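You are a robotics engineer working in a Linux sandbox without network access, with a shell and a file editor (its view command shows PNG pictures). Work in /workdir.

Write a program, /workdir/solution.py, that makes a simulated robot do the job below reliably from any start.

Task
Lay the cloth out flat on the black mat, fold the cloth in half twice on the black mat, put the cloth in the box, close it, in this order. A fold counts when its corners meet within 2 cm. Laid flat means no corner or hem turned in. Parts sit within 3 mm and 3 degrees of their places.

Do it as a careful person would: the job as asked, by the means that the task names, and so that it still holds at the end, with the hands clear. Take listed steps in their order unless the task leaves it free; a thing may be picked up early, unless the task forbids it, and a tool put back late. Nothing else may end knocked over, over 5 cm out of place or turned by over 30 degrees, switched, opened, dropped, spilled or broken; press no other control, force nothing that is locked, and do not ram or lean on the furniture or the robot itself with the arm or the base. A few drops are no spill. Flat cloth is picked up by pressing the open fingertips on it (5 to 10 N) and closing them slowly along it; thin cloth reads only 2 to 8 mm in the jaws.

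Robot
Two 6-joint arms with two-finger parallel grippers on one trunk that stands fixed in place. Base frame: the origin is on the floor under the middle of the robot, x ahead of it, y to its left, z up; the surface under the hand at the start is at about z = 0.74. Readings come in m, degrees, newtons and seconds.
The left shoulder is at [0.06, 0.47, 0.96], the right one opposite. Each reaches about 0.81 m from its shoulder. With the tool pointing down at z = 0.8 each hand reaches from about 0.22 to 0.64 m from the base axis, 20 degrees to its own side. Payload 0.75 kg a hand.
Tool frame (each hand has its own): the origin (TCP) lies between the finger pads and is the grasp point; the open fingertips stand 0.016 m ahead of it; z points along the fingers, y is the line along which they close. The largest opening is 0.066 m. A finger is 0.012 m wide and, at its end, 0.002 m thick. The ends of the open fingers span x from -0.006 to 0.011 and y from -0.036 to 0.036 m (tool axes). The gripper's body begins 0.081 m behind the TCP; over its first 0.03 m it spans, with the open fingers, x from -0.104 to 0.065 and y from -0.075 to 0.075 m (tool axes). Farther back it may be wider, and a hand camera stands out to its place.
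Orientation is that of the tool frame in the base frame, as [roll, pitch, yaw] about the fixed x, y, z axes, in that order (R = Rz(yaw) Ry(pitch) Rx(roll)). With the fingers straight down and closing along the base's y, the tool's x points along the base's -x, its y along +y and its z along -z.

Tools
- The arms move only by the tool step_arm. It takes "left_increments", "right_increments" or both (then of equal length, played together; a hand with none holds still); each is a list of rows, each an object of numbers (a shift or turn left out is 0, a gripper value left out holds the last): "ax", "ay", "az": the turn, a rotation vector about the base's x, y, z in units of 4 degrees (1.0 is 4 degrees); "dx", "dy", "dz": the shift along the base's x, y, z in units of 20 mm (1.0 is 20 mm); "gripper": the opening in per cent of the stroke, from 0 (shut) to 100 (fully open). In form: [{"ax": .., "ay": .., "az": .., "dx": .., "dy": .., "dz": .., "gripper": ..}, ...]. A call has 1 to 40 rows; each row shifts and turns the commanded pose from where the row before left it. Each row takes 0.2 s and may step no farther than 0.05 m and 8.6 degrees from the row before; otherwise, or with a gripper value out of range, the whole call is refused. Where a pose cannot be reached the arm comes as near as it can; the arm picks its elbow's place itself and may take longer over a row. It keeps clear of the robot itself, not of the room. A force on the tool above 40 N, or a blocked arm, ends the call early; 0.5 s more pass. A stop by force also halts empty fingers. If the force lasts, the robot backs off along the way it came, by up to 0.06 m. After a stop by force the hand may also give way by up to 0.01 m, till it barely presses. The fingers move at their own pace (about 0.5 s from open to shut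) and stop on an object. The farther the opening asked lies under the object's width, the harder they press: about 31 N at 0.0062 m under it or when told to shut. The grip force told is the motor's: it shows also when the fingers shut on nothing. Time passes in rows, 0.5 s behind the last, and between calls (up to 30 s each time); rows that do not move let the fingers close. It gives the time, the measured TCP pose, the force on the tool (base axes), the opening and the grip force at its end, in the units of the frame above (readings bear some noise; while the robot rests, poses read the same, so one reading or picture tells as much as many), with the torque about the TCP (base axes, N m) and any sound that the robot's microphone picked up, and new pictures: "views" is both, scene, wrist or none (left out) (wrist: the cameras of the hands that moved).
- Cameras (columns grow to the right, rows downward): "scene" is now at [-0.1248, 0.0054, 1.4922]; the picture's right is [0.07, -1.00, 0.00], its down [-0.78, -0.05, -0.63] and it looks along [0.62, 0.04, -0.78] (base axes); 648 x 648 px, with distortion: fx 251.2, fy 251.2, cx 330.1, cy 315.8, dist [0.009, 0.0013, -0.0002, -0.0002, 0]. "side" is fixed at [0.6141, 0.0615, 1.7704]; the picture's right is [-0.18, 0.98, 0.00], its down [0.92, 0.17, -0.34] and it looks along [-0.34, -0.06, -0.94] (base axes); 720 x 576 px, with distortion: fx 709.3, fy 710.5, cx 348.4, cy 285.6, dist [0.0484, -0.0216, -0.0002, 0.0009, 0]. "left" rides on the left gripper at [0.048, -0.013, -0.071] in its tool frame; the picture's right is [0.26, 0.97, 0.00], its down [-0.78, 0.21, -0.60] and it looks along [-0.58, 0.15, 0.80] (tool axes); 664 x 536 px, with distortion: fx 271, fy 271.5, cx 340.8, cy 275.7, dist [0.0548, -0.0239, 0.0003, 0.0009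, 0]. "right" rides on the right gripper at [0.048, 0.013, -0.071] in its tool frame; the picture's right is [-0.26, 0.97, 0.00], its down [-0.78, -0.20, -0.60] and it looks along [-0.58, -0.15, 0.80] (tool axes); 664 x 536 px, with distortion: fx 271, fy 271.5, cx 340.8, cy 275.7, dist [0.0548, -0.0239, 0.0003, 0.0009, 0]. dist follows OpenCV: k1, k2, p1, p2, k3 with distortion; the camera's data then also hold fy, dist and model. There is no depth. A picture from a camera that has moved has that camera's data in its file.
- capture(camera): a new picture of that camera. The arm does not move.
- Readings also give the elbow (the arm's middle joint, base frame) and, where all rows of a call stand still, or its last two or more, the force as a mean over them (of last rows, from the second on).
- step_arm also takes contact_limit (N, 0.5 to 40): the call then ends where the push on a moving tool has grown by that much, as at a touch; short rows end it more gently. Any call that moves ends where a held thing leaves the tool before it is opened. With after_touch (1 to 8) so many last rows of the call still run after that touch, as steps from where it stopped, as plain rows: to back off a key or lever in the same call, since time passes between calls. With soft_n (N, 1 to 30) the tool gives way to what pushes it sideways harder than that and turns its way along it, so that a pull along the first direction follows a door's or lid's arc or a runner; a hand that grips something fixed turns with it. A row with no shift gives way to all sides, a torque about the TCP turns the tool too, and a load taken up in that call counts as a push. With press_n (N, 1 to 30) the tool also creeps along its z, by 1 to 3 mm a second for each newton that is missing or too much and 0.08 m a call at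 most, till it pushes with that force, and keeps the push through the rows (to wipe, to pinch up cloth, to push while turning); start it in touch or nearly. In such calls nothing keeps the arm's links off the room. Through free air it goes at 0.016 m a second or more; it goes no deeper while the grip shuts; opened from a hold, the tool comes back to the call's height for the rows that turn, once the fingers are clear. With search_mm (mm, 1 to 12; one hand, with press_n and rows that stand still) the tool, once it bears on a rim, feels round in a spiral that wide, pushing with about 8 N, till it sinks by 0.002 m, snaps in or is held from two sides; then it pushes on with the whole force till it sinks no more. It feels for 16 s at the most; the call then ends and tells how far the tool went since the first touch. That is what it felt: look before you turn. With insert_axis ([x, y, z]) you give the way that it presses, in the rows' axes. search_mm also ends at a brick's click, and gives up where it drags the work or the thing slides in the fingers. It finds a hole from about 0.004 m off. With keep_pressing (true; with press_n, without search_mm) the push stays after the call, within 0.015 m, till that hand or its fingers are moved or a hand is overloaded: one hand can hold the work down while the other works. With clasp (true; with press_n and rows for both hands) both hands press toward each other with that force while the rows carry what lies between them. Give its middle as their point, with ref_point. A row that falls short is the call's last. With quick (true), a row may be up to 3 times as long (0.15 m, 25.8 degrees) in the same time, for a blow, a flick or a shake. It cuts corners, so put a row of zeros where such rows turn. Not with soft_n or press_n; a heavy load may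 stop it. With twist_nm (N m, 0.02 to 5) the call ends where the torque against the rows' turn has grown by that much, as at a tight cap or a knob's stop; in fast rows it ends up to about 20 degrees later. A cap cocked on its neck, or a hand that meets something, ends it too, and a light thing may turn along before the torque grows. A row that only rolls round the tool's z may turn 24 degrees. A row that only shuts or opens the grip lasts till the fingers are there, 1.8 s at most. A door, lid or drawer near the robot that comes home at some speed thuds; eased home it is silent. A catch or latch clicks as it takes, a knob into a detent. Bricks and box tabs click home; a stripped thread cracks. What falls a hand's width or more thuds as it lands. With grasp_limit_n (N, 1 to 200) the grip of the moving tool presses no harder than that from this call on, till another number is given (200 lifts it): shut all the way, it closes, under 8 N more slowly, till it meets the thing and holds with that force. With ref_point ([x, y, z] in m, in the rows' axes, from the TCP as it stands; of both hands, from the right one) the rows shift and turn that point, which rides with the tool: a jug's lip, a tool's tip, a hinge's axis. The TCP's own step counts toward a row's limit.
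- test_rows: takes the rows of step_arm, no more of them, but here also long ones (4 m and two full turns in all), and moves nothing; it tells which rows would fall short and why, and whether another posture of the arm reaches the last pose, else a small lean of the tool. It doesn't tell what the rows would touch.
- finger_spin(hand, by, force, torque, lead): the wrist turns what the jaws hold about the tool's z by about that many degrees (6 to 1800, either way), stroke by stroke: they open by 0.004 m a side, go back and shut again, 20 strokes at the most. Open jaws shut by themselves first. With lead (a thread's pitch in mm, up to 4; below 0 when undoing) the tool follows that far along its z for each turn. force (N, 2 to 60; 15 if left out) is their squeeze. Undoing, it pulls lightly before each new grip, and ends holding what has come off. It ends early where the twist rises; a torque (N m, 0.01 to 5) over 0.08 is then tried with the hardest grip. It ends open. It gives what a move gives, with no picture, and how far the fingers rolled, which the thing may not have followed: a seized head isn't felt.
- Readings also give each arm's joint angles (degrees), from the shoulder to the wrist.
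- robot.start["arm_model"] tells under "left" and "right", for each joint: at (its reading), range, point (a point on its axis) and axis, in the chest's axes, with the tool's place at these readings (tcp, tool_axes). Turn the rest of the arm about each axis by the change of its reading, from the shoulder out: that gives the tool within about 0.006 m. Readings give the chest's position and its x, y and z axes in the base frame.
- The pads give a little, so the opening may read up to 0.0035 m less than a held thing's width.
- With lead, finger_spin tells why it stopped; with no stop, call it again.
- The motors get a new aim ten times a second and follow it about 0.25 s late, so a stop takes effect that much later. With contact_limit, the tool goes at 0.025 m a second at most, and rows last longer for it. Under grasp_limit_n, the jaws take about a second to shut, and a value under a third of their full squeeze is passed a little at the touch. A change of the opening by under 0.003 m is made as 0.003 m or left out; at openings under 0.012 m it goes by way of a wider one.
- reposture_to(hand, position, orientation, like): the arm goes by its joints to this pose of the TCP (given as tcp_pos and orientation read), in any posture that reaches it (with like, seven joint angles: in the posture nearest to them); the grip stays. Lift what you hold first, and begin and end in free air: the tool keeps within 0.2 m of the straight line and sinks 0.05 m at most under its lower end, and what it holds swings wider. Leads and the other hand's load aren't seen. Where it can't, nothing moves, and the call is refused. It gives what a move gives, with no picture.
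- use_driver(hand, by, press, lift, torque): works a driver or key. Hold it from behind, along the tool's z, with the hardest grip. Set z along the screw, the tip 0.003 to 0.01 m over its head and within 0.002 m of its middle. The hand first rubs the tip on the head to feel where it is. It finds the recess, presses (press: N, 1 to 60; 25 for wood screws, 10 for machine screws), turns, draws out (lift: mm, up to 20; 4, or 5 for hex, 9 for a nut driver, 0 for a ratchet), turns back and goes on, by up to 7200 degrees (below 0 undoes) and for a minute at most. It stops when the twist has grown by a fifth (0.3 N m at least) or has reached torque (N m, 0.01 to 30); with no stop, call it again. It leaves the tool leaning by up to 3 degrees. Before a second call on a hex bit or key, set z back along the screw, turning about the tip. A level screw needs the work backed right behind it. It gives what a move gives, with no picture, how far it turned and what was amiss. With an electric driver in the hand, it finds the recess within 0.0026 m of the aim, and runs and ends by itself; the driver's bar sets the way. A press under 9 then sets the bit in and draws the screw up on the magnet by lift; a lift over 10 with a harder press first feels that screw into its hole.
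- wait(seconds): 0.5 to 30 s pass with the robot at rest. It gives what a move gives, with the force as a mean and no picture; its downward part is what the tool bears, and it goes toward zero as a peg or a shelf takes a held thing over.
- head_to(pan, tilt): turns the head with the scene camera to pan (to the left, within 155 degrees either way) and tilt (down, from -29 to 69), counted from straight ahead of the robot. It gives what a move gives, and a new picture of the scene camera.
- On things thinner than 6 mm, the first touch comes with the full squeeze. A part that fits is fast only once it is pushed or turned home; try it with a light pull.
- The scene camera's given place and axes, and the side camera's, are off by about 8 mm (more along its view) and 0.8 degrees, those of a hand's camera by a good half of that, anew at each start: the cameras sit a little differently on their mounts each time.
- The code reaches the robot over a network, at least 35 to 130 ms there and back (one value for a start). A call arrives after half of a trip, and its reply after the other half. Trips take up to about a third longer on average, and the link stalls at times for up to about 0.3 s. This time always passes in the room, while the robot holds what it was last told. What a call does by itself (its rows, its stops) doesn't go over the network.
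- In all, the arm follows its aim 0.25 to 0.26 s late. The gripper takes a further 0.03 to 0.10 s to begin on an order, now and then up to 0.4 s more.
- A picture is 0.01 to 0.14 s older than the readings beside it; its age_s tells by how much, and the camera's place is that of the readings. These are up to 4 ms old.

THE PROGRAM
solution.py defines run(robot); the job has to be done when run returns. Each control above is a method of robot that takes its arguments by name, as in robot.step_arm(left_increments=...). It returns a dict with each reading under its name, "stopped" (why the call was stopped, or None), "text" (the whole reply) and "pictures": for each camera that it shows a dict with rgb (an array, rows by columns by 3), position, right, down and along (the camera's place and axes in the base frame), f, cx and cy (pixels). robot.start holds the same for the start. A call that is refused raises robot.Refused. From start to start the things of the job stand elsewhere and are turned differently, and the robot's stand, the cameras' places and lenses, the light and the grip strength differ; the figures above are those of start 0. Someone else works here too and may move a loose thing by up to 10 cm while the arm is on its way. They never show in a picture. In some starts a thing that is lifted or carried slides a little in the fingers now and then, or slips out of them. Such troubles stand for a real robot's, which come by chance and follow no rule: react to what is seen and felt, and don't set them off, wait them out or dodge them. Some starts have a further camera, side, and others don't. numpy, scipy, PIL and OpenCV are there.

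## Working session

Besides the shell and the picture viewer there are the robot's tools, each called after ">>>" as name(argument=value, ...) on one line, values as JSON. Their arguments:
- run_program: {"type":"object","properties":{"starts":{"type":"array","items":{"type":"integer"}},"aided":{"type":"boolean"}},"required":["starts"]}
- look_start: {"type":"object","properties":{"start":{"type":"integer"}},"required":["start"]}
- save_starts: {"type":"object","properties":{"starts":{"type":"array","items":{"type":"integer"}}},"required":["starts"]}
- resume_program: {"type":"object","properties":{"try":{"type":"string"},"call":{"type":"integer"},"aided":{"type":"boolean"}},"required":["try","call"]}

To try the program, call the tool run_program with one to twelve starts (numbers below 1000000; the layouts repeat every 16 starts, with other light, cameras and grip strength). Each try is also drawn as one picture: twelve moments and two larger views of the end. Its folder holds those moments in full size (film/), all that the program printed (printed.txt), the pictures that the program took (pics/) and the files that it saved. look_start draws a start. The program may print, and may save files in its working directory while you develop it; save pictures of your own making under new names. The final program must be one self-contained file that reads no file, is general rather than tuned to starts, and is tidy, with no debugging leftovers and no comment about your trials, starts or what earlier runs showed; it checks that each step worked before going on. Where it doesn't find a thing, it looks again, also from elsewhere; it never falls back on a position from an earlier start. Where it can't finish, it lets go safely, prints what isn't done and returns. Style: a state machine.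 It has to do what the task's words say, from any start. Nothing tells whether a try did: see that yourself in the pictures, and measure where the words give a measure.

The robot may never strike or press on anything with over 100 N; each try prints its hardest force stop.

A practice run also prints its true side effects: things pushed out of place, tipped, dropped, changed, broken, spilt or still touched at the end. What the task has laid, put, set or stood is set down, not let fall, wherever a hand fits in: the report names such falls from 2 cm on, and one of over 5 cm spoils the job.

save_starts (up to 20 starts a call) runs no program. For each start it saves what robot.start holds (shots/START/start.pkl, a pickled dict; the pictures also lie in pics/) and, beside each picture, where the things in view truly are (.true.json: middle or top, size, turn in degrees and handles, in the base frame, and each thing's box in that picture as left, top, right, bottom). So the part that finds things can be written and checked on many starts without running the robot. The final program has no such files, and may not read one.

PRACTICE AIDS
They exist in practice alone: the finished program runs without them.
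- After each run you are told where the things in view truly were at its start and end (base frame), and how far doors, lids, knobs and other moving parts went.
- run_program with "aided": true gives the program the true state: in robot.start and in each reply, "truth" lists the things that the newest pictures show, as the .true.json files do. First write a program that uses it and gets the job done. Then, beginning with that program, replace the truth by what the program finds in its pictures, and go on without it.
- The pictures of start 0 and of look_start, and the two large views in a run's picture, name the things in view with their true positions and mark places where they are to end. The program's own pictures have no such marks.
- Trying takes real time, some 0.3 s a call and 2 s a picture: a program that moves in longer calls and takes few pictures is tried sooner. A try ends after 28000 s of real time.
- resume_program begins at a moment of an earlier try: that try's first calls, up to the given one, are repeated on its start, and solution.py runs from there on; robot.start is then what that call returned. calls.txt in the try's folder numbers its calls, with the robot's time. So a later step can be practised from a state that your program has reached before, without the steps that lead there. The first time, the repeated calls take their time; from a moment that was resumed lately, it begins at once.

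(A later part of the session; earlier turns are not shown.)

```bash
cd /workdir && cat src/d_room.py src/e_sight.py src/f_hands.py
```

```text
# ---------------------------------------------------------------- room for the hands

def hand_outline():
    """Points on the gripper's body and camera, in the tool frame."""
    body = [(x, y, z) for x in np.linspace(-0.104, 0.065, 7) for y in np.linspace(-0.075, 0.075, 6) for z in (-0.081, -0.111)]
    camera = [(x, y, -0.066) for x in (0.03, 0.065) for y in (-0.03, 0.0, 0.03)]
    wrist = [(x, y, z) for x in (-0.04, 0.04) for y in (-0.04, 0.04) for z in (-0.16, -0.21)]
    return np.array(body + camera + wrist)


class Room:
    """What stands round the cloth, and hand poses that keep clear of it."""
    HAND = hand_outline()
    FIXTURES = (((-0.33, 0.0, 0.0), (0.5, 2.0), 0.835),      # the robot's own stand
                ((1.32, 0.0, 0.0), (0.5, 2.0), 2.0),         # the wall behind the table
                ((0.5, 1.10, 0.0), (2.0, 0.5), 2.0),         # the wall at its left
                ((0.85, 0.55, 0.0), (0.21, 0.22), 0.89))     # what is stored in their corner

    def __init__(self, rig):
        self.rig = rig
        self.places = {}

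    def obstacles(self, without=()):
        solids = list(self.FIXTURES)
        if "box" in self.places and "box" not in without:
            solids.append((self.places["box"], (BOX_HALF, BOX_HALF), TABLE + BOX_HEIGHT))
        if "lid" in self.places and "lid" not in without:
            solids.append((self.places["lid"], (BOX_HALF, BOX_HALF), TABLE + LID_PLATE[1]))
            solids.append((self.places["lid"], (0.03, 0.009), TABLE + LID_HEIGHT))
        return solids

    def gaps(self, points, without=()):
        """Distance of each point from the nearest obstacle; below zero inside it."""
        gaps = []
        for place, half, top in self.obstacles(without):
            u = direction(place[2])
            d = points[:, :2] - np.asarray(place[:2])
            out = np.c_[np.abs(d @ u) - half[0], np.abs(d @ across(u)) - half[1], points[:, 2] - top]
            gaps.append(np.linalg.norm(np.maximum(out, 0), axis=1) + np.minimum(out.max(1), 0))
        return np.min(gaps, axis=0)

    def floor_gaps(self, points, without=()):
        """The same for points (x, y) on the mat."""
        points = np.asarray(points, float).reshape(-1, 2)
        return self.gaps(np.c_[points, np.full(len(points), TABLE - 1.0)], without)

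    def clearance(self, p, R, opening=0.0, without=()):
        body = p + self.HAND @ R.T
        fingers = p + np.vstack([finger_points(opening, 1), finger_points(opening, -1)]) @ R.T
        return min(self.gaps(np.vstack([body, fingers]), without).min(), body[:, 2].min() - TABLE)

    def pose(self, side, tip, closing, opening=0.0, level=True, without=(), least=0.0):
        """The most upright pose with the fingertips at `tip`, or None.

        With `level` the hand leans only about its closing line, so that both fingers meet the mat.
        """
        arm = self.rig.arms[side]
        outward = unit((tip - arm.shoulder)[:2])
        for lean in np.arange(least, 46.0 if level else 76.0, 3.0):
            if level:
                choices = [hand_axes(closing, lean * s) for s in (1, -1)]
                choices.sort(key=lambda R: -R[:2, 2] @ outward)
            else:
                choices = [turn(at_height(-across(outward) * lean, 0.0)) @ hand_axes(closing)]
            for R in choices:
                p = tip - R @ [0.002, 0.0, TIP] + UP * 0.008 * math.sin(math.radians(lean))
                if arm.margin(p, R) > 2.5 and self.clearance(p, R, opening, without) > 0.006:
                    return p, R
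        return None

    def apart(self, poses):
        """Distance between the two hands and forearms at these poses."""
        gaps, forearms = [], []
        for side, (p, R) in poses.items():
            other_p, other_R = poses[OTHER[side]]
            joints = self.rig.arms[side].frames(self.rig.arms[side].inverse(p, R))[3]
            forearms.append(np.linspace(joints[2], joints[3], 8))
            points = np.vstack([p + np.vstack([self.HAND, finger_points(0.04, 1), finger_points(0.04, -1)]) @ R.T, forearms[-1]])
            local = (points - other_p) @ other_R
            for middle, half in (((-0.02, 0, -0.105), (0.085, 0.075, 0.03)), ((0, 0, -0.03), (0.02, 0.05, 0.046)),
                                 ((0, 0, -0.17), (0.045, 0.045, 0.05))):
                gaps.append(np.linalg.norm(np.maximum(np.abs(local - middle) - half, 0), axis=1).min())
        return min(min(gaps), np.linalg.norm(forearms[0][:, None] - forearms[1], axis=2).min() - 0.08)

    def grip(self, side, middle, line, opening, beside=None, leeway=45, without=()):
        """(cost, pose, closing) for a pinch at `middle` along the heading `line`, or None."""
        best = None
        for off in sorted(range(-leeway, leeway + 1, 15), key=abs):
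            for flip in (0.0, 180.0):
                closing = self.natural(side, middle, line + off)
                closing -= math.copysign(flip, closing - self.natural(side, middle, None))
                if best and 0.4 * abs(off) + flip / 18 >= best[0]:
                    continue
                pose = self.pose(side, at_height(middle, TABLE), closing, opening, without=without)
                if pose is None or (beside and self.apart({side: pose, OTHER[side]: beside}) < 0.02):
                    continue
                cost = lean_of(pose) + 0.4 * abs(off) + flip / 18
                if best is None or cost < best[0]:
                    best = (cost, pose, closing)
        return best

    def natural(self, side, point, closing):
        """Of the two headings along a closing line, the one that turns the wrist less."""
        ahead = heading(np.asarray(point)[:2] - self.rig.arms[side].shoulder[:2]) + 90.0
        return ahead if closing is None else ahead + wrap(closing - ahead, 180.0)


def lean_of(pose):
    return math.degrees(math.acos(min(1.0, -pose[1][2, 2])))


def raised(pose, height):
    return pose[0] + UP * height, pose[1]


def tip_of(pose):
    return pose[0] + pose[1] @ [0.002, 0.0, TIP]


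# ---------------------------------------------------------------- the cloth in pictures

def yellowness(view):
    """Above zero on the cloth, below zero elsewhere."""
    if not hasattr(view, "yellow"):
        red, green, blue = cv2.GaussianBlur(balanced(view), (0, 0), 0.7).transpose(2, 0, 1)
        strength = red - blue - 0.25 * red - 0.28
        hue = 8.0 * (green - blue - 0.6 * (red - blue))
        view.yellow = np.clip(np.minimum(strength, hue), -0.5, 0.5)
    return view.yellow


class Outline:
    """The cloth's outline on the mat: what every view that sees a spot takes for cloth."""
    CELL = 0.002
    ORIGIN = np.array([0.14, -0.64])
    SHAPE = (360, 630)

    def __init__(self, views, height=0.002):
        cells = np.indices(self.SHAPE).reshape(2, -1).T
        points = np.c_[self.ORIGIN + cells * self.CELL, np.full(len(cells), TABLE + height)]
        score = np.full(len(cells), np.inf)
        for view in views:
            values, seen = sample(view, yellowness(view), points)
            score = np.where(seen, np.minimum(score, values), score)
        self.seen = np.isfinite(score).reshape(self.SHAPE)
        mask = ndimage.binary_closing(self.seen & (score.reshape(self.SHAPE) > 0), iterations=1)
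        labels, count = ndimage.label(mask)
        self.mask = ndimage.binary_fill_holes(labels == 1 + np.argmax(np.bincount(labels.ravel(), minlength=2)[1:]))
        self.area = float(self.mask.sum()) * self.CELL ** 2
        self.points = self.ORIGIN + np.argwhere(self.mask) * self.CELL
        self.middle = self.points.mean(0) if self.area else None
        self.rim = self.trace_rim() if self.area else None

    def trace_rim(self):
        """The outline as points one cell apart, counter-clockwise."""
        rim = max(cv2.findContours(self.mask.astype(np.uint8), cv2.RETR_EXTERNAL, cv2.CHAIN_APPROX_NONE)[0], key=len)
        rim = ndimage.gaussian_filter1d(self.ORIGIN + rim[:, 0, ::-1] * self.CELL, 1.0, axis=0, mode="wrap")
        closed = np.vstack([rim, rim[:1]])
        way = np.r_[0, np.cumsum(np.linalg.norm(np.diff(closed, axis=0), axis=1))]
        steps = np.arange(0, max(way[-1], self.CELL), self.CELL)
        rim = np.c_[np.interp(steps, way, closed[:, 0]), np.interp(steps, way, closed[:, 1])]
        return rim if (rim[:, 0] * np.roll(rim[:, 1], -1) - rim[:, 1] * np.roll(rim[:, 0], -1)).sum() > 0 else rim[::-1]

    def angles(self, span):
        """The inner angle at each rim point between the points `span` before and behind it."""
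        k = round(span / self.CELL)
        ahead, back = np.roll(self.rim, -k, axis=0) - self.rim, np.roll(self.rim, k, axis=0) - self.rim
        start = np.degrees(np.arctan2(ahead[:, 1], ahead[:, 0]))
        angle = (np.degrees(np.arctan2(back[:, 1], back[:, 0])) - start) % 360
        return angle, start + angle / 2

    def tips(self):
        """Places where the outline sticks out, each with how little it looks like a free corner."""
        (fine, _), (middle, inward), (wide, _) = self.angles(0.010), self.angles(0.026), self.angles(0.046)
        sharp = 0.6 * fine + 0.4 * middle
        found = []
        for i in np.flatnonzero((sharp == ndimage.minimum_filter1d(sharp, 25, mode="wrap")) & (middle < 150)):
            bow = 0.0
            for way in (1, -1):
                side = self.rim[(i + way * np.arange(2, 24)) % len(self.rim)]
                bow += np.abs((side - side[0]) @ across(unit(side[-1] - side[0]))).max()
            doubt = abs(middle[i] - 88) / 25 + abs(wide[i] - 85) / 30 + max(0.0, fine[i] - 105) / 15 + bow / 0.008
            found.append(Tip(i, self.rim[i], -direction(inward[i]), doubt))
        return sorted(found, key=lambda tip: tip.doubt)


class Tip:
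    def __init__(self, index, point, outward, doubt):
        self.index, self.point, self.outward, self.doubt = index, point, outward, doubt

# ---------------------------------------------------------------- handling cloth

class Hands:
    """Pinches, carries, stretches and lays cloth."""
    PRESS = 7.0               # newtons on the mat during a pinch
    HELD = 0.0009             # least opening with cloth in the jaws

    def __init__(self, rig, room):
        self.rig, self.room, self.arms = rig, room, rig.arms
        self.closing = {}

    def tip(self, side):
        return tip_of((self.arms[side].p, self.arms[side].R))

    def holds(self, side):
        return self.HELD < self.arms[side].opening < 0.02

    def span(self):
        return norm(self.tip("left") - self.tip("right"))

    def touch_down(self, poses, force=PRESS):
        """Sets the fingertips on what lies under them and presses."""
        self.rig.settle({side: raised(pose, 0.014) for side, pose in poses.items()}, within=0.002, tries=2)
        self.rig.go({side: raised(pose, 0.001) for side, pose in poses.items()}, step=0.005, contact=True)
        for _ in range(5):
            heights = {side: self.arms[side].p[2] for side in poses}
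            for side in poses:
                self.arms[side].goal = self.arms[side].q.copy()
            self.rig.play({side: [(self.arms[side].goal, None, force)] * 2 for side in poses}, contact=True)
            if max(heights[side] - self.arms[side].p[2] for side in poses) < 0.0012:
                break

    def shut(self, sides, force=PRESS):
        """Closes the jaws slowly; the robot stops whenever the cloth shifts in them, so it goes on."""
        for _ in range(8):
            count = max(1, math.ceil(max(self.arms[side].opening for side in sides) / 0.006))
            left = np.r_[np.linspace(1, 0, count + 1)[1:], 0, 0]
            if self.rig.play({side: [(self.arms[side].goal, self.arms[side].opening * t, force) for t in left]
                              for side in sides}, contact=True):
                break

    def pinch(self, grips, opening):
        """Pinches at grips = {side: (cost, pose, closing)} and lifts a little; True if every hand holds."""
        poses = {side: grip[1] for side, grip in grips.items()}
        self.closing.update({side: grip[2] for side, grip in grips.items()})
        self.rig.swing({side: raised(pose, 0.11) for side, pose in poses.items()}, opening, rest=0)
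        self.touch_down(poses)
        self.shut(list(poses))
        self.keep_going({side: [raised(pose, 0.03)] for side, pose in poses.items()}, step=0.01)
        return all(self.holds(side) for side in poses)

    def keep_going(self, routes, **options):
        """Follows the routes, and takes them up again where a stop was only cloth shifting."""
        for _ in range(4):
            if self.rig.follow(routes, **options) or "left the tool" not in self.rig.stopped:
                break
            side = next(iter(routes))
            ends = np.array([pose[0] for pose in routes[side]])
            k = int(np.linalg.norm(ends - self.arms[side].p, axis=1).argmin())
            if k + 1 < len(ends) and (self.arms[side].p - ends[k]) @ (ends[k + 1] - ends[k]) > 0:
                k += 1
            routes = {side: route[k:] for side, route in routes.items()}

    def carrying(self, side, point, without=()):
        """The pose in which this hand holds its cloth at a point, or None."""
        closing = self.closing[side]
        ahead = self.room.natural(side, point, None)
        for back in (0, 20, 40, 60, 90):
            pose = self.room.pose(side, np.asarray(point, float), closing - math.copysign(back, closing - ahead),
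                                  level=False, without=without)
            if pose:
                return pose
        return None

    def carry(self, routes, step=0.022, without=(), **options):
        """Takes the fingertips along routes = {side: points}."""
        poses = {side: [self.carrying(side, point, without) for point in points] for side, points in routes.items()}
        if any(pose is None for route in poses.values() for pose in route):
            raise Trouble("the cloth's way is out of reach")
        self.keep_going(poses, step=step, **options)

    def stretch(self, limit):
        """Moves the hands apart until the cloth holds them back; returns their distance."""
        poses = {side: self.arms[side].pose_at(self.arms[side].goal) for side in SIDES}
        along = unit(poses["left"][0] - poses["right"][0])
        lags, pulled = [], 0.0
        while self.span() < limit and pulled < 0.3 and all(map(self.holds, SIDES)):
            pulled += 0.016
            self.rig.go({side: (p + along * SIGN[side] * pulled / 2, R) for side, (p, R) in poses.items()}, contact=True)
            lags.append(pulled - self.span())
            log('    stretch', round(self.span(), 4), round((lags[-1] - lags[0]) * 1000, 1), [self.arms[s].opening for s in SIDES], self.arms['left'].force @ along, self.arms['right'].force @ along, self.rig.stopped or '')
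            if self.rig.stopped or lags[-1] - min(lags) > 0.008:
                break
        return self.span()

    def let_go(self, sides, opening=0.04):
        self.rig.play({side: [(self.arms[side].goal, opening * t, 0.0) for t in (0.3, 0.6, 1, 1)] for side in sides})
        self.keep_going({side: [raised(self.arms[side].pose_at(self.arms[side].goal), 0.10)] for side in sides},
                        opening=opening, rest=0)
```

```bash
cd /workdir && cat dev/common.py dev/e13.py dev/devhdr.py dev/mk.sh dev/mkr.sh
```

```text
def survey(rig, room):
    rig.park(opening=0.0)
    rig.take(rig.robot.head_to(pan=0, tilt=45))
    scene = rig.look('scene')
    places = {k: fit_place([scene], k, search_block(scene, k), (8, 4))[0] for k in ('lid', 'box')}
    S = [(k, scene) for k in places]
    c = {k: at_height(p, 0.76) for k, p in places.items()}
    near = {'left': 'box', 'right': 'lid'}
    for d, lean, roll in ((0.42, 35, 0), (0.34, 20, 65), (0.30, -8, 40), (0.36, 5, -20), (0.33, 20, -70), (0.27, 10, 0)):
        poses = {}
        for s in SIDES:
            for l in range(lean, 60, 4):
                poses[s] = rig.viewpoint(s, c[near[s]], d, l, roll * SIGN[s])
                if rig.arms[s].margin(*poses[s]) > 2: break
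        rig.swing(poses, rest=2)
        S += [(near[s], rig.look(s)) for s in SIDES]
    for s in SIDES:
        rig.park()
        for d, roll in ((0.36, 0), (0.32, 50), (0.32, -50)):
            for l in range(0, 70, 3):
                pose = rig.viewpoint(s, c[near[OTHER[s]]], d, l, roll)
                if rig.arms[s].margin(*pose) > 2: break
            else: continue
            rig.swing({s: pose}, rest=2)
            S.append((near[OTHER[s]], rig.look(s)))
    rig.park()
    found, agrees = calibrate(rig, S, places)
    found['lid'][2] = handle_heading([rig.place_view(v) for k, v in S if k == 'lid' and v.name == 'right'], found['lid'])
    room.places = found
    log('survey', found, np.array(agrees) * 1)

def state_of(rig, room):
    return dict(arms={s: (a.offsets, a.mount, a.shift, a.given_mount, a.slack) for s, a in rig.arms.items()}, scene=rig.scene_error, places=room.places)

def restore(robot, st, start):
    robot.start = dict(start, **{k: v for k, v in robot.start.items() if k != 'pictures'})

def move_lid(rig, room, side, goal):
    lid = room.places['lid']
    closing = room.natural(side, lid, lid[2] + 90)
    grip = room.pose(side, at_height(lid, TABLE + 0.019), closing, 0.05, without=('lid',), level=False)
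    log('lid grip', grip and lean_of(grip))
    rig.swing({side: raised(grip, 0.10)}, opening=0.05)
    rig.go({side: raised(grip, 0.03)}); rig.settle({side: grip})
    a = rig.arms[side]
    rig.play({side: [(a.goal, 0.008, 0.0)] * 5})
    log('lid held', a.opening, rig.reply[side + '_grip_force'])
    twist = wrap(goal[2] - lid[2], 90)
    Z = rot_z(twist)
    put = (at_height(goal, 0) + Z @ (grip[0] - at_height(lid, 0)), Z @ grip[1])
    log('put margin', a.margin(*put))
    rig.follow({side: [raised(grip, 0.035), raised(put, 0.035)]}, step=0.02)
    log('carried', a.opening, (a.p - put[0]) * 1000)
    rig.go({side: put}, step=0.008)
    log('put', a.opening, (a.p - put[0]) * 1000, a.force)
    rig.play({side: [(a.goal, 0.05, 0.0)] * 4})
    rig.go({side: raised(put, 0.1)})
    room.places['lid'] = np.r_[goal[:2], lid[2] + twist]

def touch_down(rig, poses, force=7.0):
    rig.settle({s: raised(p, 0.012) for s, p in poses.items()}, within=0.002, tries=2)
    rig.go({s: raised(p, -0.001) for s, p in poses.items()}, step=0.005, contact=True)
    for _ in range(4):
        z = {s: rig.arms[s].p[2] for s in poses}
        for s in poses: rig.arms[s].goal = rig.arms[s].q.copy()
        rig.play({s: [(rig.arms[s].goal, None, force)] * 2 for s in poses}, contact=True)
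        dz = {s: z[s] - rig.arms[s].p[2] for s in poses}
        log('  touch', {s: (round(dz[s] * 1000, 1), ((rig.arms[s].p - poses[s][0]) * 1000).round(1), rig.arms[s].force) for s in poses})
        if max(dz.values()) < 0.0012: break

def pinch(rig, poses, opening, force=7.0, rows=10):
    rig.go({s: raised(p, 0.05) for s, p in poses.items()}, opening=opening)
    touch_down(rig, poses, force)
    rig.play({s: [(rig.arms[s].goal, o, force) for o in np.r_[np.linspace(opening, 0, rows + 1)[1:], 0, 0]] for s in poses}, contact=True)
    log('  pinched', {s: (rig.arms[s].opening, rig.reply[s + '_grip_force'], ((rig.arms[s].p - poses[s][0]) * 1000).round(1)) for s in poses})

def release(rig, sides, opening=0.04, up=0.08):
    rig.play({s: [(rig.arms[s].goal, o, 0.0) for o in np.r_[np.linspace(0.008, opening, 4), opening]] for s in sides})
    rig.go({s: raised(rig.arms[s].pose_at(rig.arms[s].goal), up) for s in sides}, step=0.015)

def cloth_truth(rig, cam='side'):
    r = rig.robot.capture(camera=cam); t = thing(r, 'cloth')
    log('truth t=%.0f' % r.get('time', -1), t and (t['own_corners'], t['lies_open'], t['top_z']))
    return t

def carry(rig, room, routes, closing, **k):
    R = {}
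    for s, pts in routes.items():
        R[s] = []
        for p in pts:
            pose = room.pose(s, np.asarray(p, float), closing[s], level=False)
            if pose is None: log('NO POSE', s, p); raise Trouble('pose')
            R[s].append(pose)
    ok = rig.follow(R, **k)
    log('  carried', ok, {s: (tip_of((rig.arms[s].p, rig.arms[s].R)).round(3), rig.arms[s].opening, round(lean_of(R[s][-1]))) for s in routes}, rig.stopped or '')
    return ok

def save_state(rig, room, tag='state', extra=None):
    arms = {}
    for s, a in rig.arms.items():
        d = dict(a.__dict__); d['lens'] = {k: v for k, v in a.lens.items() if k != 'rgb'}; arms[s] = d
    pickle.dump(dict(arms=arms, scene=rig.scene_error, places=room.places, extra=extra, t=rig.reply['time']), open(tag + '.pkl', 'wb'))
    log('SAVED', tag, 'time', rig.reply['time'])

def load_state(robot):
    import base64
    st = pickle.loads(base64.b64decode(STATE))
    rig = Rig.__new__(Rig); rig.robot = robot; rig.arms = {}; rig.scene_error = st['scene']; rig.stopped = None
    for s, d in st['arms'].items():
        a = Arm.__new__(Arm); a.__dict__.update(d); rig.arms[s] = a
    rig.take(robot.wait(seconds=0.5))
    room = Room(rig); room.places = st['places']
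    return rig, room, st['extra']

def yellow(view):
    im = balanced(view)
    return ((im[..., 0] - im[..., 2]) > 0.35 * im[..., 0] + 0.15) & (im[..., 1] > 0.72 * im[..., 0]) & view.free

def corner_dir(view, m, c):
    a = np.radians(np.arange(0, 360, 10)); d = np.c_[np.cos(a), np.sin(a)]
    v = np.mean([sample(view, m.astype(np.float32), np.c_[c[:2] + d * r, np.full(36, c[2])])[0] for r in (0.015, 0.025, 0.035)], axis=0)
    return v.mean(), unit(v @ d)

def gpose(room, s, g, h, opening, slack=(0, 15, -15, 30, -30, 45, -45, 60, -60, 90), least=0):
    for dh in slack:
        cl = room.natural(s, g, h + dh)
        pose = room.pose(s, at_height(g, TABLE), cl, opening, least=least)
        if pose: return pose, cl
    return None, None

def tips(rig): return {s: tip_of((a.p, a.R)) for s, a in rig.arms.items()}

def topview(view, centre, half=0.06, px=400, z=0.742):
    g = np.stack(np.meshgrid(np.linspace(half, -half, px), np.linspace(half, -half, px), indexing='ij'), -1).reshape(-1, 2) + np.asarray(centre)[:2]
    v, seen = sample(view, view.rgb, np.c_[g, np.full(len(g), z)])
    return (v * seen[:, None]).reshape(px, px, 3)[..., ::-1].astype(np.uint8).copy()

SHOTS = []
def shot(im, text=''):
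    im = im.copy(); cv2.putText(im, text, (4, 18), 0, 0.6, (0, 0, 255), 2); SHOTS.append(im); cv2.imwrite('shot%02d.png' % len(SHOTS), im)

def peek(rig, room, targets, dist=0.20):
    poses = {}
    for s, c in targets.items():
        for l in range(0, 60, 4):
            poses[s] = rig.viewpoint(s, at_height(c, TABLE), dist, l, 0)
            if rig.arms[s].margin(*poses[s]) > 2 and room.clearance(*poses[s]) > 0.01: break
    rig.swing(poses, rest=2)
    return {s: rig.look(s) for s in targets}

def corner_in(view, guess, outward):
    o = Outline([view]); p = o.points[np.linalg.norm(o.points - guess[:2], axis=1) < 0.05]
    return p[np.argmax(p @ outward)]

def pinch(rig, poses, opening, force=7.0, rows=8):
    rig.go({s: raised(p, 0.05) for s, p in poses.items()}, opening=opening)
    touch_down(rig, poses, force)
    ok = rig.play({s: [(rig.arms[s].goal, o, force) for o in np.r_[np.linspace(opening, 0, rows + 1)[1:], 0, 0]] for s in poses}, contact=True)
    if not ok:
        log('  STOPPED', rig.stopped, rig.reply['text'][:300])
        ok = rig.play({s: [(rig.arms[s].goal, 0.0, force)] * 3 for s in poses}, contact=True)
    log('  pinched', {s: (rig.arms[s].opening, rig.reply[s + '_grip_force'], ((rig.arms[s].p - poses[s][0]) * 1000).round(1)) for s in poses})

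def shut(rig, sides, opening, force=7.0):
    for _ in range(8):
        now = {s: min(opening, rig.arms[s].opening) for s in sides}
        n = max(1, math.ceil(max(now.values()) / 0.006))
        if rig.play({s: [(rig.arms[s].goal, o, force) for o in np.r_[np.linspace(now[s], 0, n + 1)[1:], 0, 0]] for s in sides}, contact=True): break
        log('   shut stopped', rig.stopped[:60], [rig.arms[s].opening for s in sides])

def pinch(rig, poses, opening, force=7.0):
    rig.go({s: raised(p, 0.04) for s, p in poses.items()}, opening=opening)
    touch_down(rig, poses, force)
    shut(rig, list(poses), opening, force)
    log('  pinched', {s: (rig.arms[s].opening, rig.reply[s + '_grip_force'], ((rig.arms[s].p - poses[s][0]) * 1000).round(1)) for s in poses})

def slide(rig, shifts, openings, force, n=10):
    """pressed on the mat, shift the hands while the jaws go from openings[0] to openings[1]"""
    base = {s: (rig.arms[s].p.copy(), rig.arms[s].R.copy()) for s in shifts}
    ts = list(np.arange(1, n + 1) / n) + [1.0]
    t0 = rig.reply['time']
    for _ in range(6):
        ok = rig.play({s: [(rig.arms[s].joints_for(base[s][0] + at_height(shifts[s] * t, 0), base[s][1]), None if openings is None else openings[0] + (openings[1] - openings[0]) * t, force) for t in ts] for s in shifts}, contact=True)
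        if ok: break
        log('   slide stopped', rig.stopped[:60])
        k = int(rig.stopped.split('row ')[1].split()[0].strip(':,')) if 'row ' in rig.stopped else 1
        ts = ts[min(k, len(ts) - 1):]
    log('  slid', {s: (((rig.arms[s].p - base[s][0]) * 1000).round(1), (shifts[s] * 1000).round(1), rig.arms[s].opening) for s in shifts})

def show_corners(rig, room, oc, pairs, text):
    for idx in pairs:
        V = peek(rig, room, {s: oc[i] for s, i in idx.items()})
        for s, i in idx.items(): shot(topview(V[s], oc[i]), '%s c%d' % (text, i))
import os
class Dev:
    def __init__(s, rig, room):
        s.rig, s.room, s.hands = rig, room, Hands(rig, room); s.n = 0; s.rng = np.random.default_rng(1)

    def view_pose(s, side, target, dist, roll=0, beside=None, least=0):
        for l in range(least, 70, 4):
            pose = s.rig.viewpoint(side, at_height(target, TABLE), dist, l, roll)
            if s.rig.arms[side].margin(*pose) > 2 and s.room.clearance(*pose) > 0.02 and pose[0][1] * SIGN[side] > (beside if beside is not None else -9): return pose
        return None

    def observe(s):
        rig = s.rig
        rig.park(opening=0.0); sc = rig.look('scene'); views = [sc]
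        o = Outline([sc], 0.01); lo, hi = o.points.min(0), o.points.max(0); c = (lo + hi) / 2
        d = max(0.04, (hi[0] - lo[0]) / 2 - 0.06)
        for dx in (-d, d):
            poses = {}
            for side in SIDES:
                t = c + [dx, 0.03 * SIGN[side]]
                roll = heading(t - rig.arms[side].shoulder[:2]) * 0.8
                poses[side] = s.view_pose(side, t, 0.42, roll, beside=c[1] * SIGN[side] + 0.11)
            poses = {k: p for k, p in poses.items() if p}
            rig.swing(poses, rest=1)
            views += [rig.look(side) for side in poses]
        s.truth = t = cloth_truth(rig)
        o = Outline(views); s.n += 1
        pickle.dump(dict(views=[{k: v for k, v in w.__dict__.items() if k not in ('relative', 'yellow')} for w in views], truth=t, places=s.room.places), open('obs%02d.pkl' % s.n, 'wb'))
        oc = np.array(t['own_corners'])[:, :2] if t else np.zeros((4, 2))
        s.label = lambda p: (int(np.linalg.norm(oc - p, axis=1).argmin()), int(1000 * np.linalg.norm(oc - p, axis=1).min()))
        tips = o.tips()
        log('OBS', s.n, 'area', round(o.area / CLOTH ** 2, 2), [(s.label(k.point), round(k.doubt, 1)) for k in tips[:7]])
        return o, tips

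    def lane(s, span):
        box = square(s.room.places['box'], BOX_HALF)[:, 1].min()
        return min(0.0, box - 0.075 - span / 2)

    def choose(s, o, tips):
        best = None
        for a in tips[:7]:
            for b in tips[:7]:
                d = norm(a.point - b.point)
                if a is b or d < 0.08: continue
                cost = a.doubt + b.doubt + max(0, d - 0.32) * 60 + max(0, 0.2 - d) * 8 + s.rng.normal(0, 0.25)
                if (a.point - b.point)[1] < -0.3 * d: continue
                if best and cost > best[0]: continue
                g = {side: s.room.grip(side, k.point - k.outward * 0.02, heading(k.outward), 0.05) for side, k in (('left', a), ('right', b))}
                if not any(g.values()): continue
                cost += sum(x[0] / 40 if x else 2.0 for x in g.values())
                if best is None or cost < best[0]: best = (cost, {'left': a, 'right': b}, g)
        return best[1], best[2]

    def drag(s, side, to):
        h = s.hands
        h.carry({side: [at_height(h.tip(side), 0.79), at_height(to, 0.79), at_height(to, 0.752)]}); h.let_go([side])

    def cycle(s, o, tips):
        rig, room, h = s.rig, s.room, s.hands
        T, G = s.choose(o, tips)
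        log('PAIR', {k: (s.label(t.point), round(t.doubt, 1), G[k] and round(G[k][0])) for k, t in T.items()}, round(norm(T['left'].point - T['right'].point), 3))
        yc = s.lane(0.3)
        if not all(G.values()):
            side = 'left' if G['left'] else 'right'; rig.park([OTHER[side]])
            if h.pinch({side: G[side]}, 0.05):
                s.drag(side, np.array([0.30, yc + 0.15 * SIGN[side]]))
            else: h.let_go([side])
            log('REPOSITION'); return
        if room.apart({k: g[1] for k, g in G.items()}) > 0.025:
            ok = h.pinch(G, 0.05)
        else:
            first = min(SIDES, key=lambda k: -G[k][0]); second = OTHER[first]; rig.park([second])
            ok = h.pinch({first: G[first]}, 0.05)
            if ok:
                best = None
                for r in (0.16, 0.19, 0.22, 0.25):
                    for a in range(0, 360, 15):
                        e = T[second].point + direction(a) * r
                        c = norm(e - T[first].point) + 0.3 * r
                        if (best and c > best[0]) or not 0.27 < e[0] < 0.66 or room.floor_gaps(e)[0] < 0.04: continue
                        pose = room.pose(first, at_height(e, 0.79), h.closing[first], level=False, least=30)
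                        if pose and room.apart({first: pose, second: G[second][1]}) > 0.04: best = (c, pose)
                ok = best is not None
                if ok:
                    h.keep_going({first: [best[1]]})
                    v = s.view_pose(second, T[second].point, 0.24)
                    if room.apart({first: best[1], second: v}) < 0.02: v = raised(G[second][1], 0.14)
                    rig.swing({second: v}); ob = Outline([rig.look(second)], 0.004)
                    near = [k for k in (ob.tips() if ob.area else []) if norm(k.point - T[second].point) < 0.05]
                    k = min(near, key=lambda k: k.doubt + 60 * norm(k.point - T[second].point)) if near else T[second]
                    log('  second moved', (k.point - T[second].point) * 1000, len(near))
                    g = room.grip(second, k.point - k.outward * 0.02, heading(k.outward), 0.05, beside=best[1])
                    ok = g is not None and h.pinch({second: g}, 0.05)
        log('PINCH', ok, {k: (rig.arms[k].opening, round(lean_of((rig.arms[k].p, rig.arms[k].R)))) for k in SIDES})
        if not ok:
            h.let_go(SIDES); return
        a, b = h.tip('left'), h.tip('right'); d = norm(a - b); rot = wrap(90 - heading(a - b))
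        h.carry({k: [at_height(h.tip(k), 0.88)] for k in SIDES}, rest=0)
        for k in SIDES: h.closing[k] += rot
        d = max(0.19, d - 0.03)
        h.carry({k: [[0.36, yc + d / 2 * SIGN[k], 1.08]] for k in SIDES})
        span = h.stretch(0.40); cloth_truth(rig)
        shot(rig.look('scene').rgb[120:440, 150:510, ::-1], 'hang %d %.3f' % (s.n, span))
        log('SPAN', round(span, 3), [h.holds(k) for k in SIDES])
        span = min(span - 0.004, 0.38); yc = s.lane(span)
        far = next(x for x in np.arange(0.60, 0.4, -0.01) if all(h.carrying(k, [x, yc + span / 2 * SIGN[k], 0.752]) for k in SIDES))
        h.carry({k: [[x, yc + span / 2 * SIGN[k], z] for x, z in ((0.25, 1.07), (0.29, 0.98), (0.43, 0.83), (far - 0.04, 0.775), (far, 0.752))] for k in SIDES})
        h.let_go(SIDES)

def run(robot):
    rig = Rig(robot); room = Room(rig)
    survey(rig, room)
    for _ in range(3):
        try: move_lid(rig, room, 'right', np.array([0.36, -0.47, 0.0]))
        except TypeError: break
        rig.park(); sc = rig.look('scene'); p = fit_place([sc], 'lid', search_block(sc, 'lid'), (8, 4))[0]
        if norm(p[:2] - [0.36, -0.47]) < 0.02: break
        p[2] = room.places['lid'][2]; V = peek(rig, room, {'right': p}, 0.32)['right']; p = fit_place([V], 'lid', p + [0, 0, wrap(fit_place([sc], 'lid', search_block(sc, 'lid'), (8, 4))[0][2] - p[2], 90)], (10, 4))[0]; room.places['lid'] = p
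    D = Dev(rig, room)
    for it in range(6):
        o, tips = D.observe(); save_state(rig, room, 's%d' % it)
        if D.truth['lies_open'] > 0.92: break
        try: D.cycle(o, tips)
        except Trouble as e: log('TROUBLE', e); D.hands.let_go(SIDES)
    print('cycles', it, D.truth['lies_open'])

import pickle, builtins, time as _time
np.set_printoptions(precision=4, suppress=True, linewidth=170)
LOG = open("log.txt", "w")
def log(*a): builtins.print(*a, file=LOG, flush=True)
def thing(r, n):
    t = [t for t in r.get('truth', []) if t['name'] == n]
    return t[0] if t else None
#!/bin/bash
cd /workdir; cat src/[a-y]_*.py dev/devhdr.py dev/common.py "$@" > solution.py; python3 -m py_compile solution.py && echo built
#!/bin/bash
# mkr.sh RUN TAG files...
cd /workdir; run=$1; tag=$2; shift; shift
python3 - <<P
import base64,pickle,re
b=open('runs/$run/$tag.pkl','rb').read(); t=pickle.loads(b)['t']
open('dev/_state.py','w').write('STATE=%r\n'%base64.b64encode(b).decode())
print('time',t)
for l in open('runs/$run/calls.txt'):
    if re.search(r'\b%s\b'%re.escape('%.1f'%t),l[:60]): print(l[:100].rstrip())
P
dev/mk.sh dev/_state.py "$@"
```

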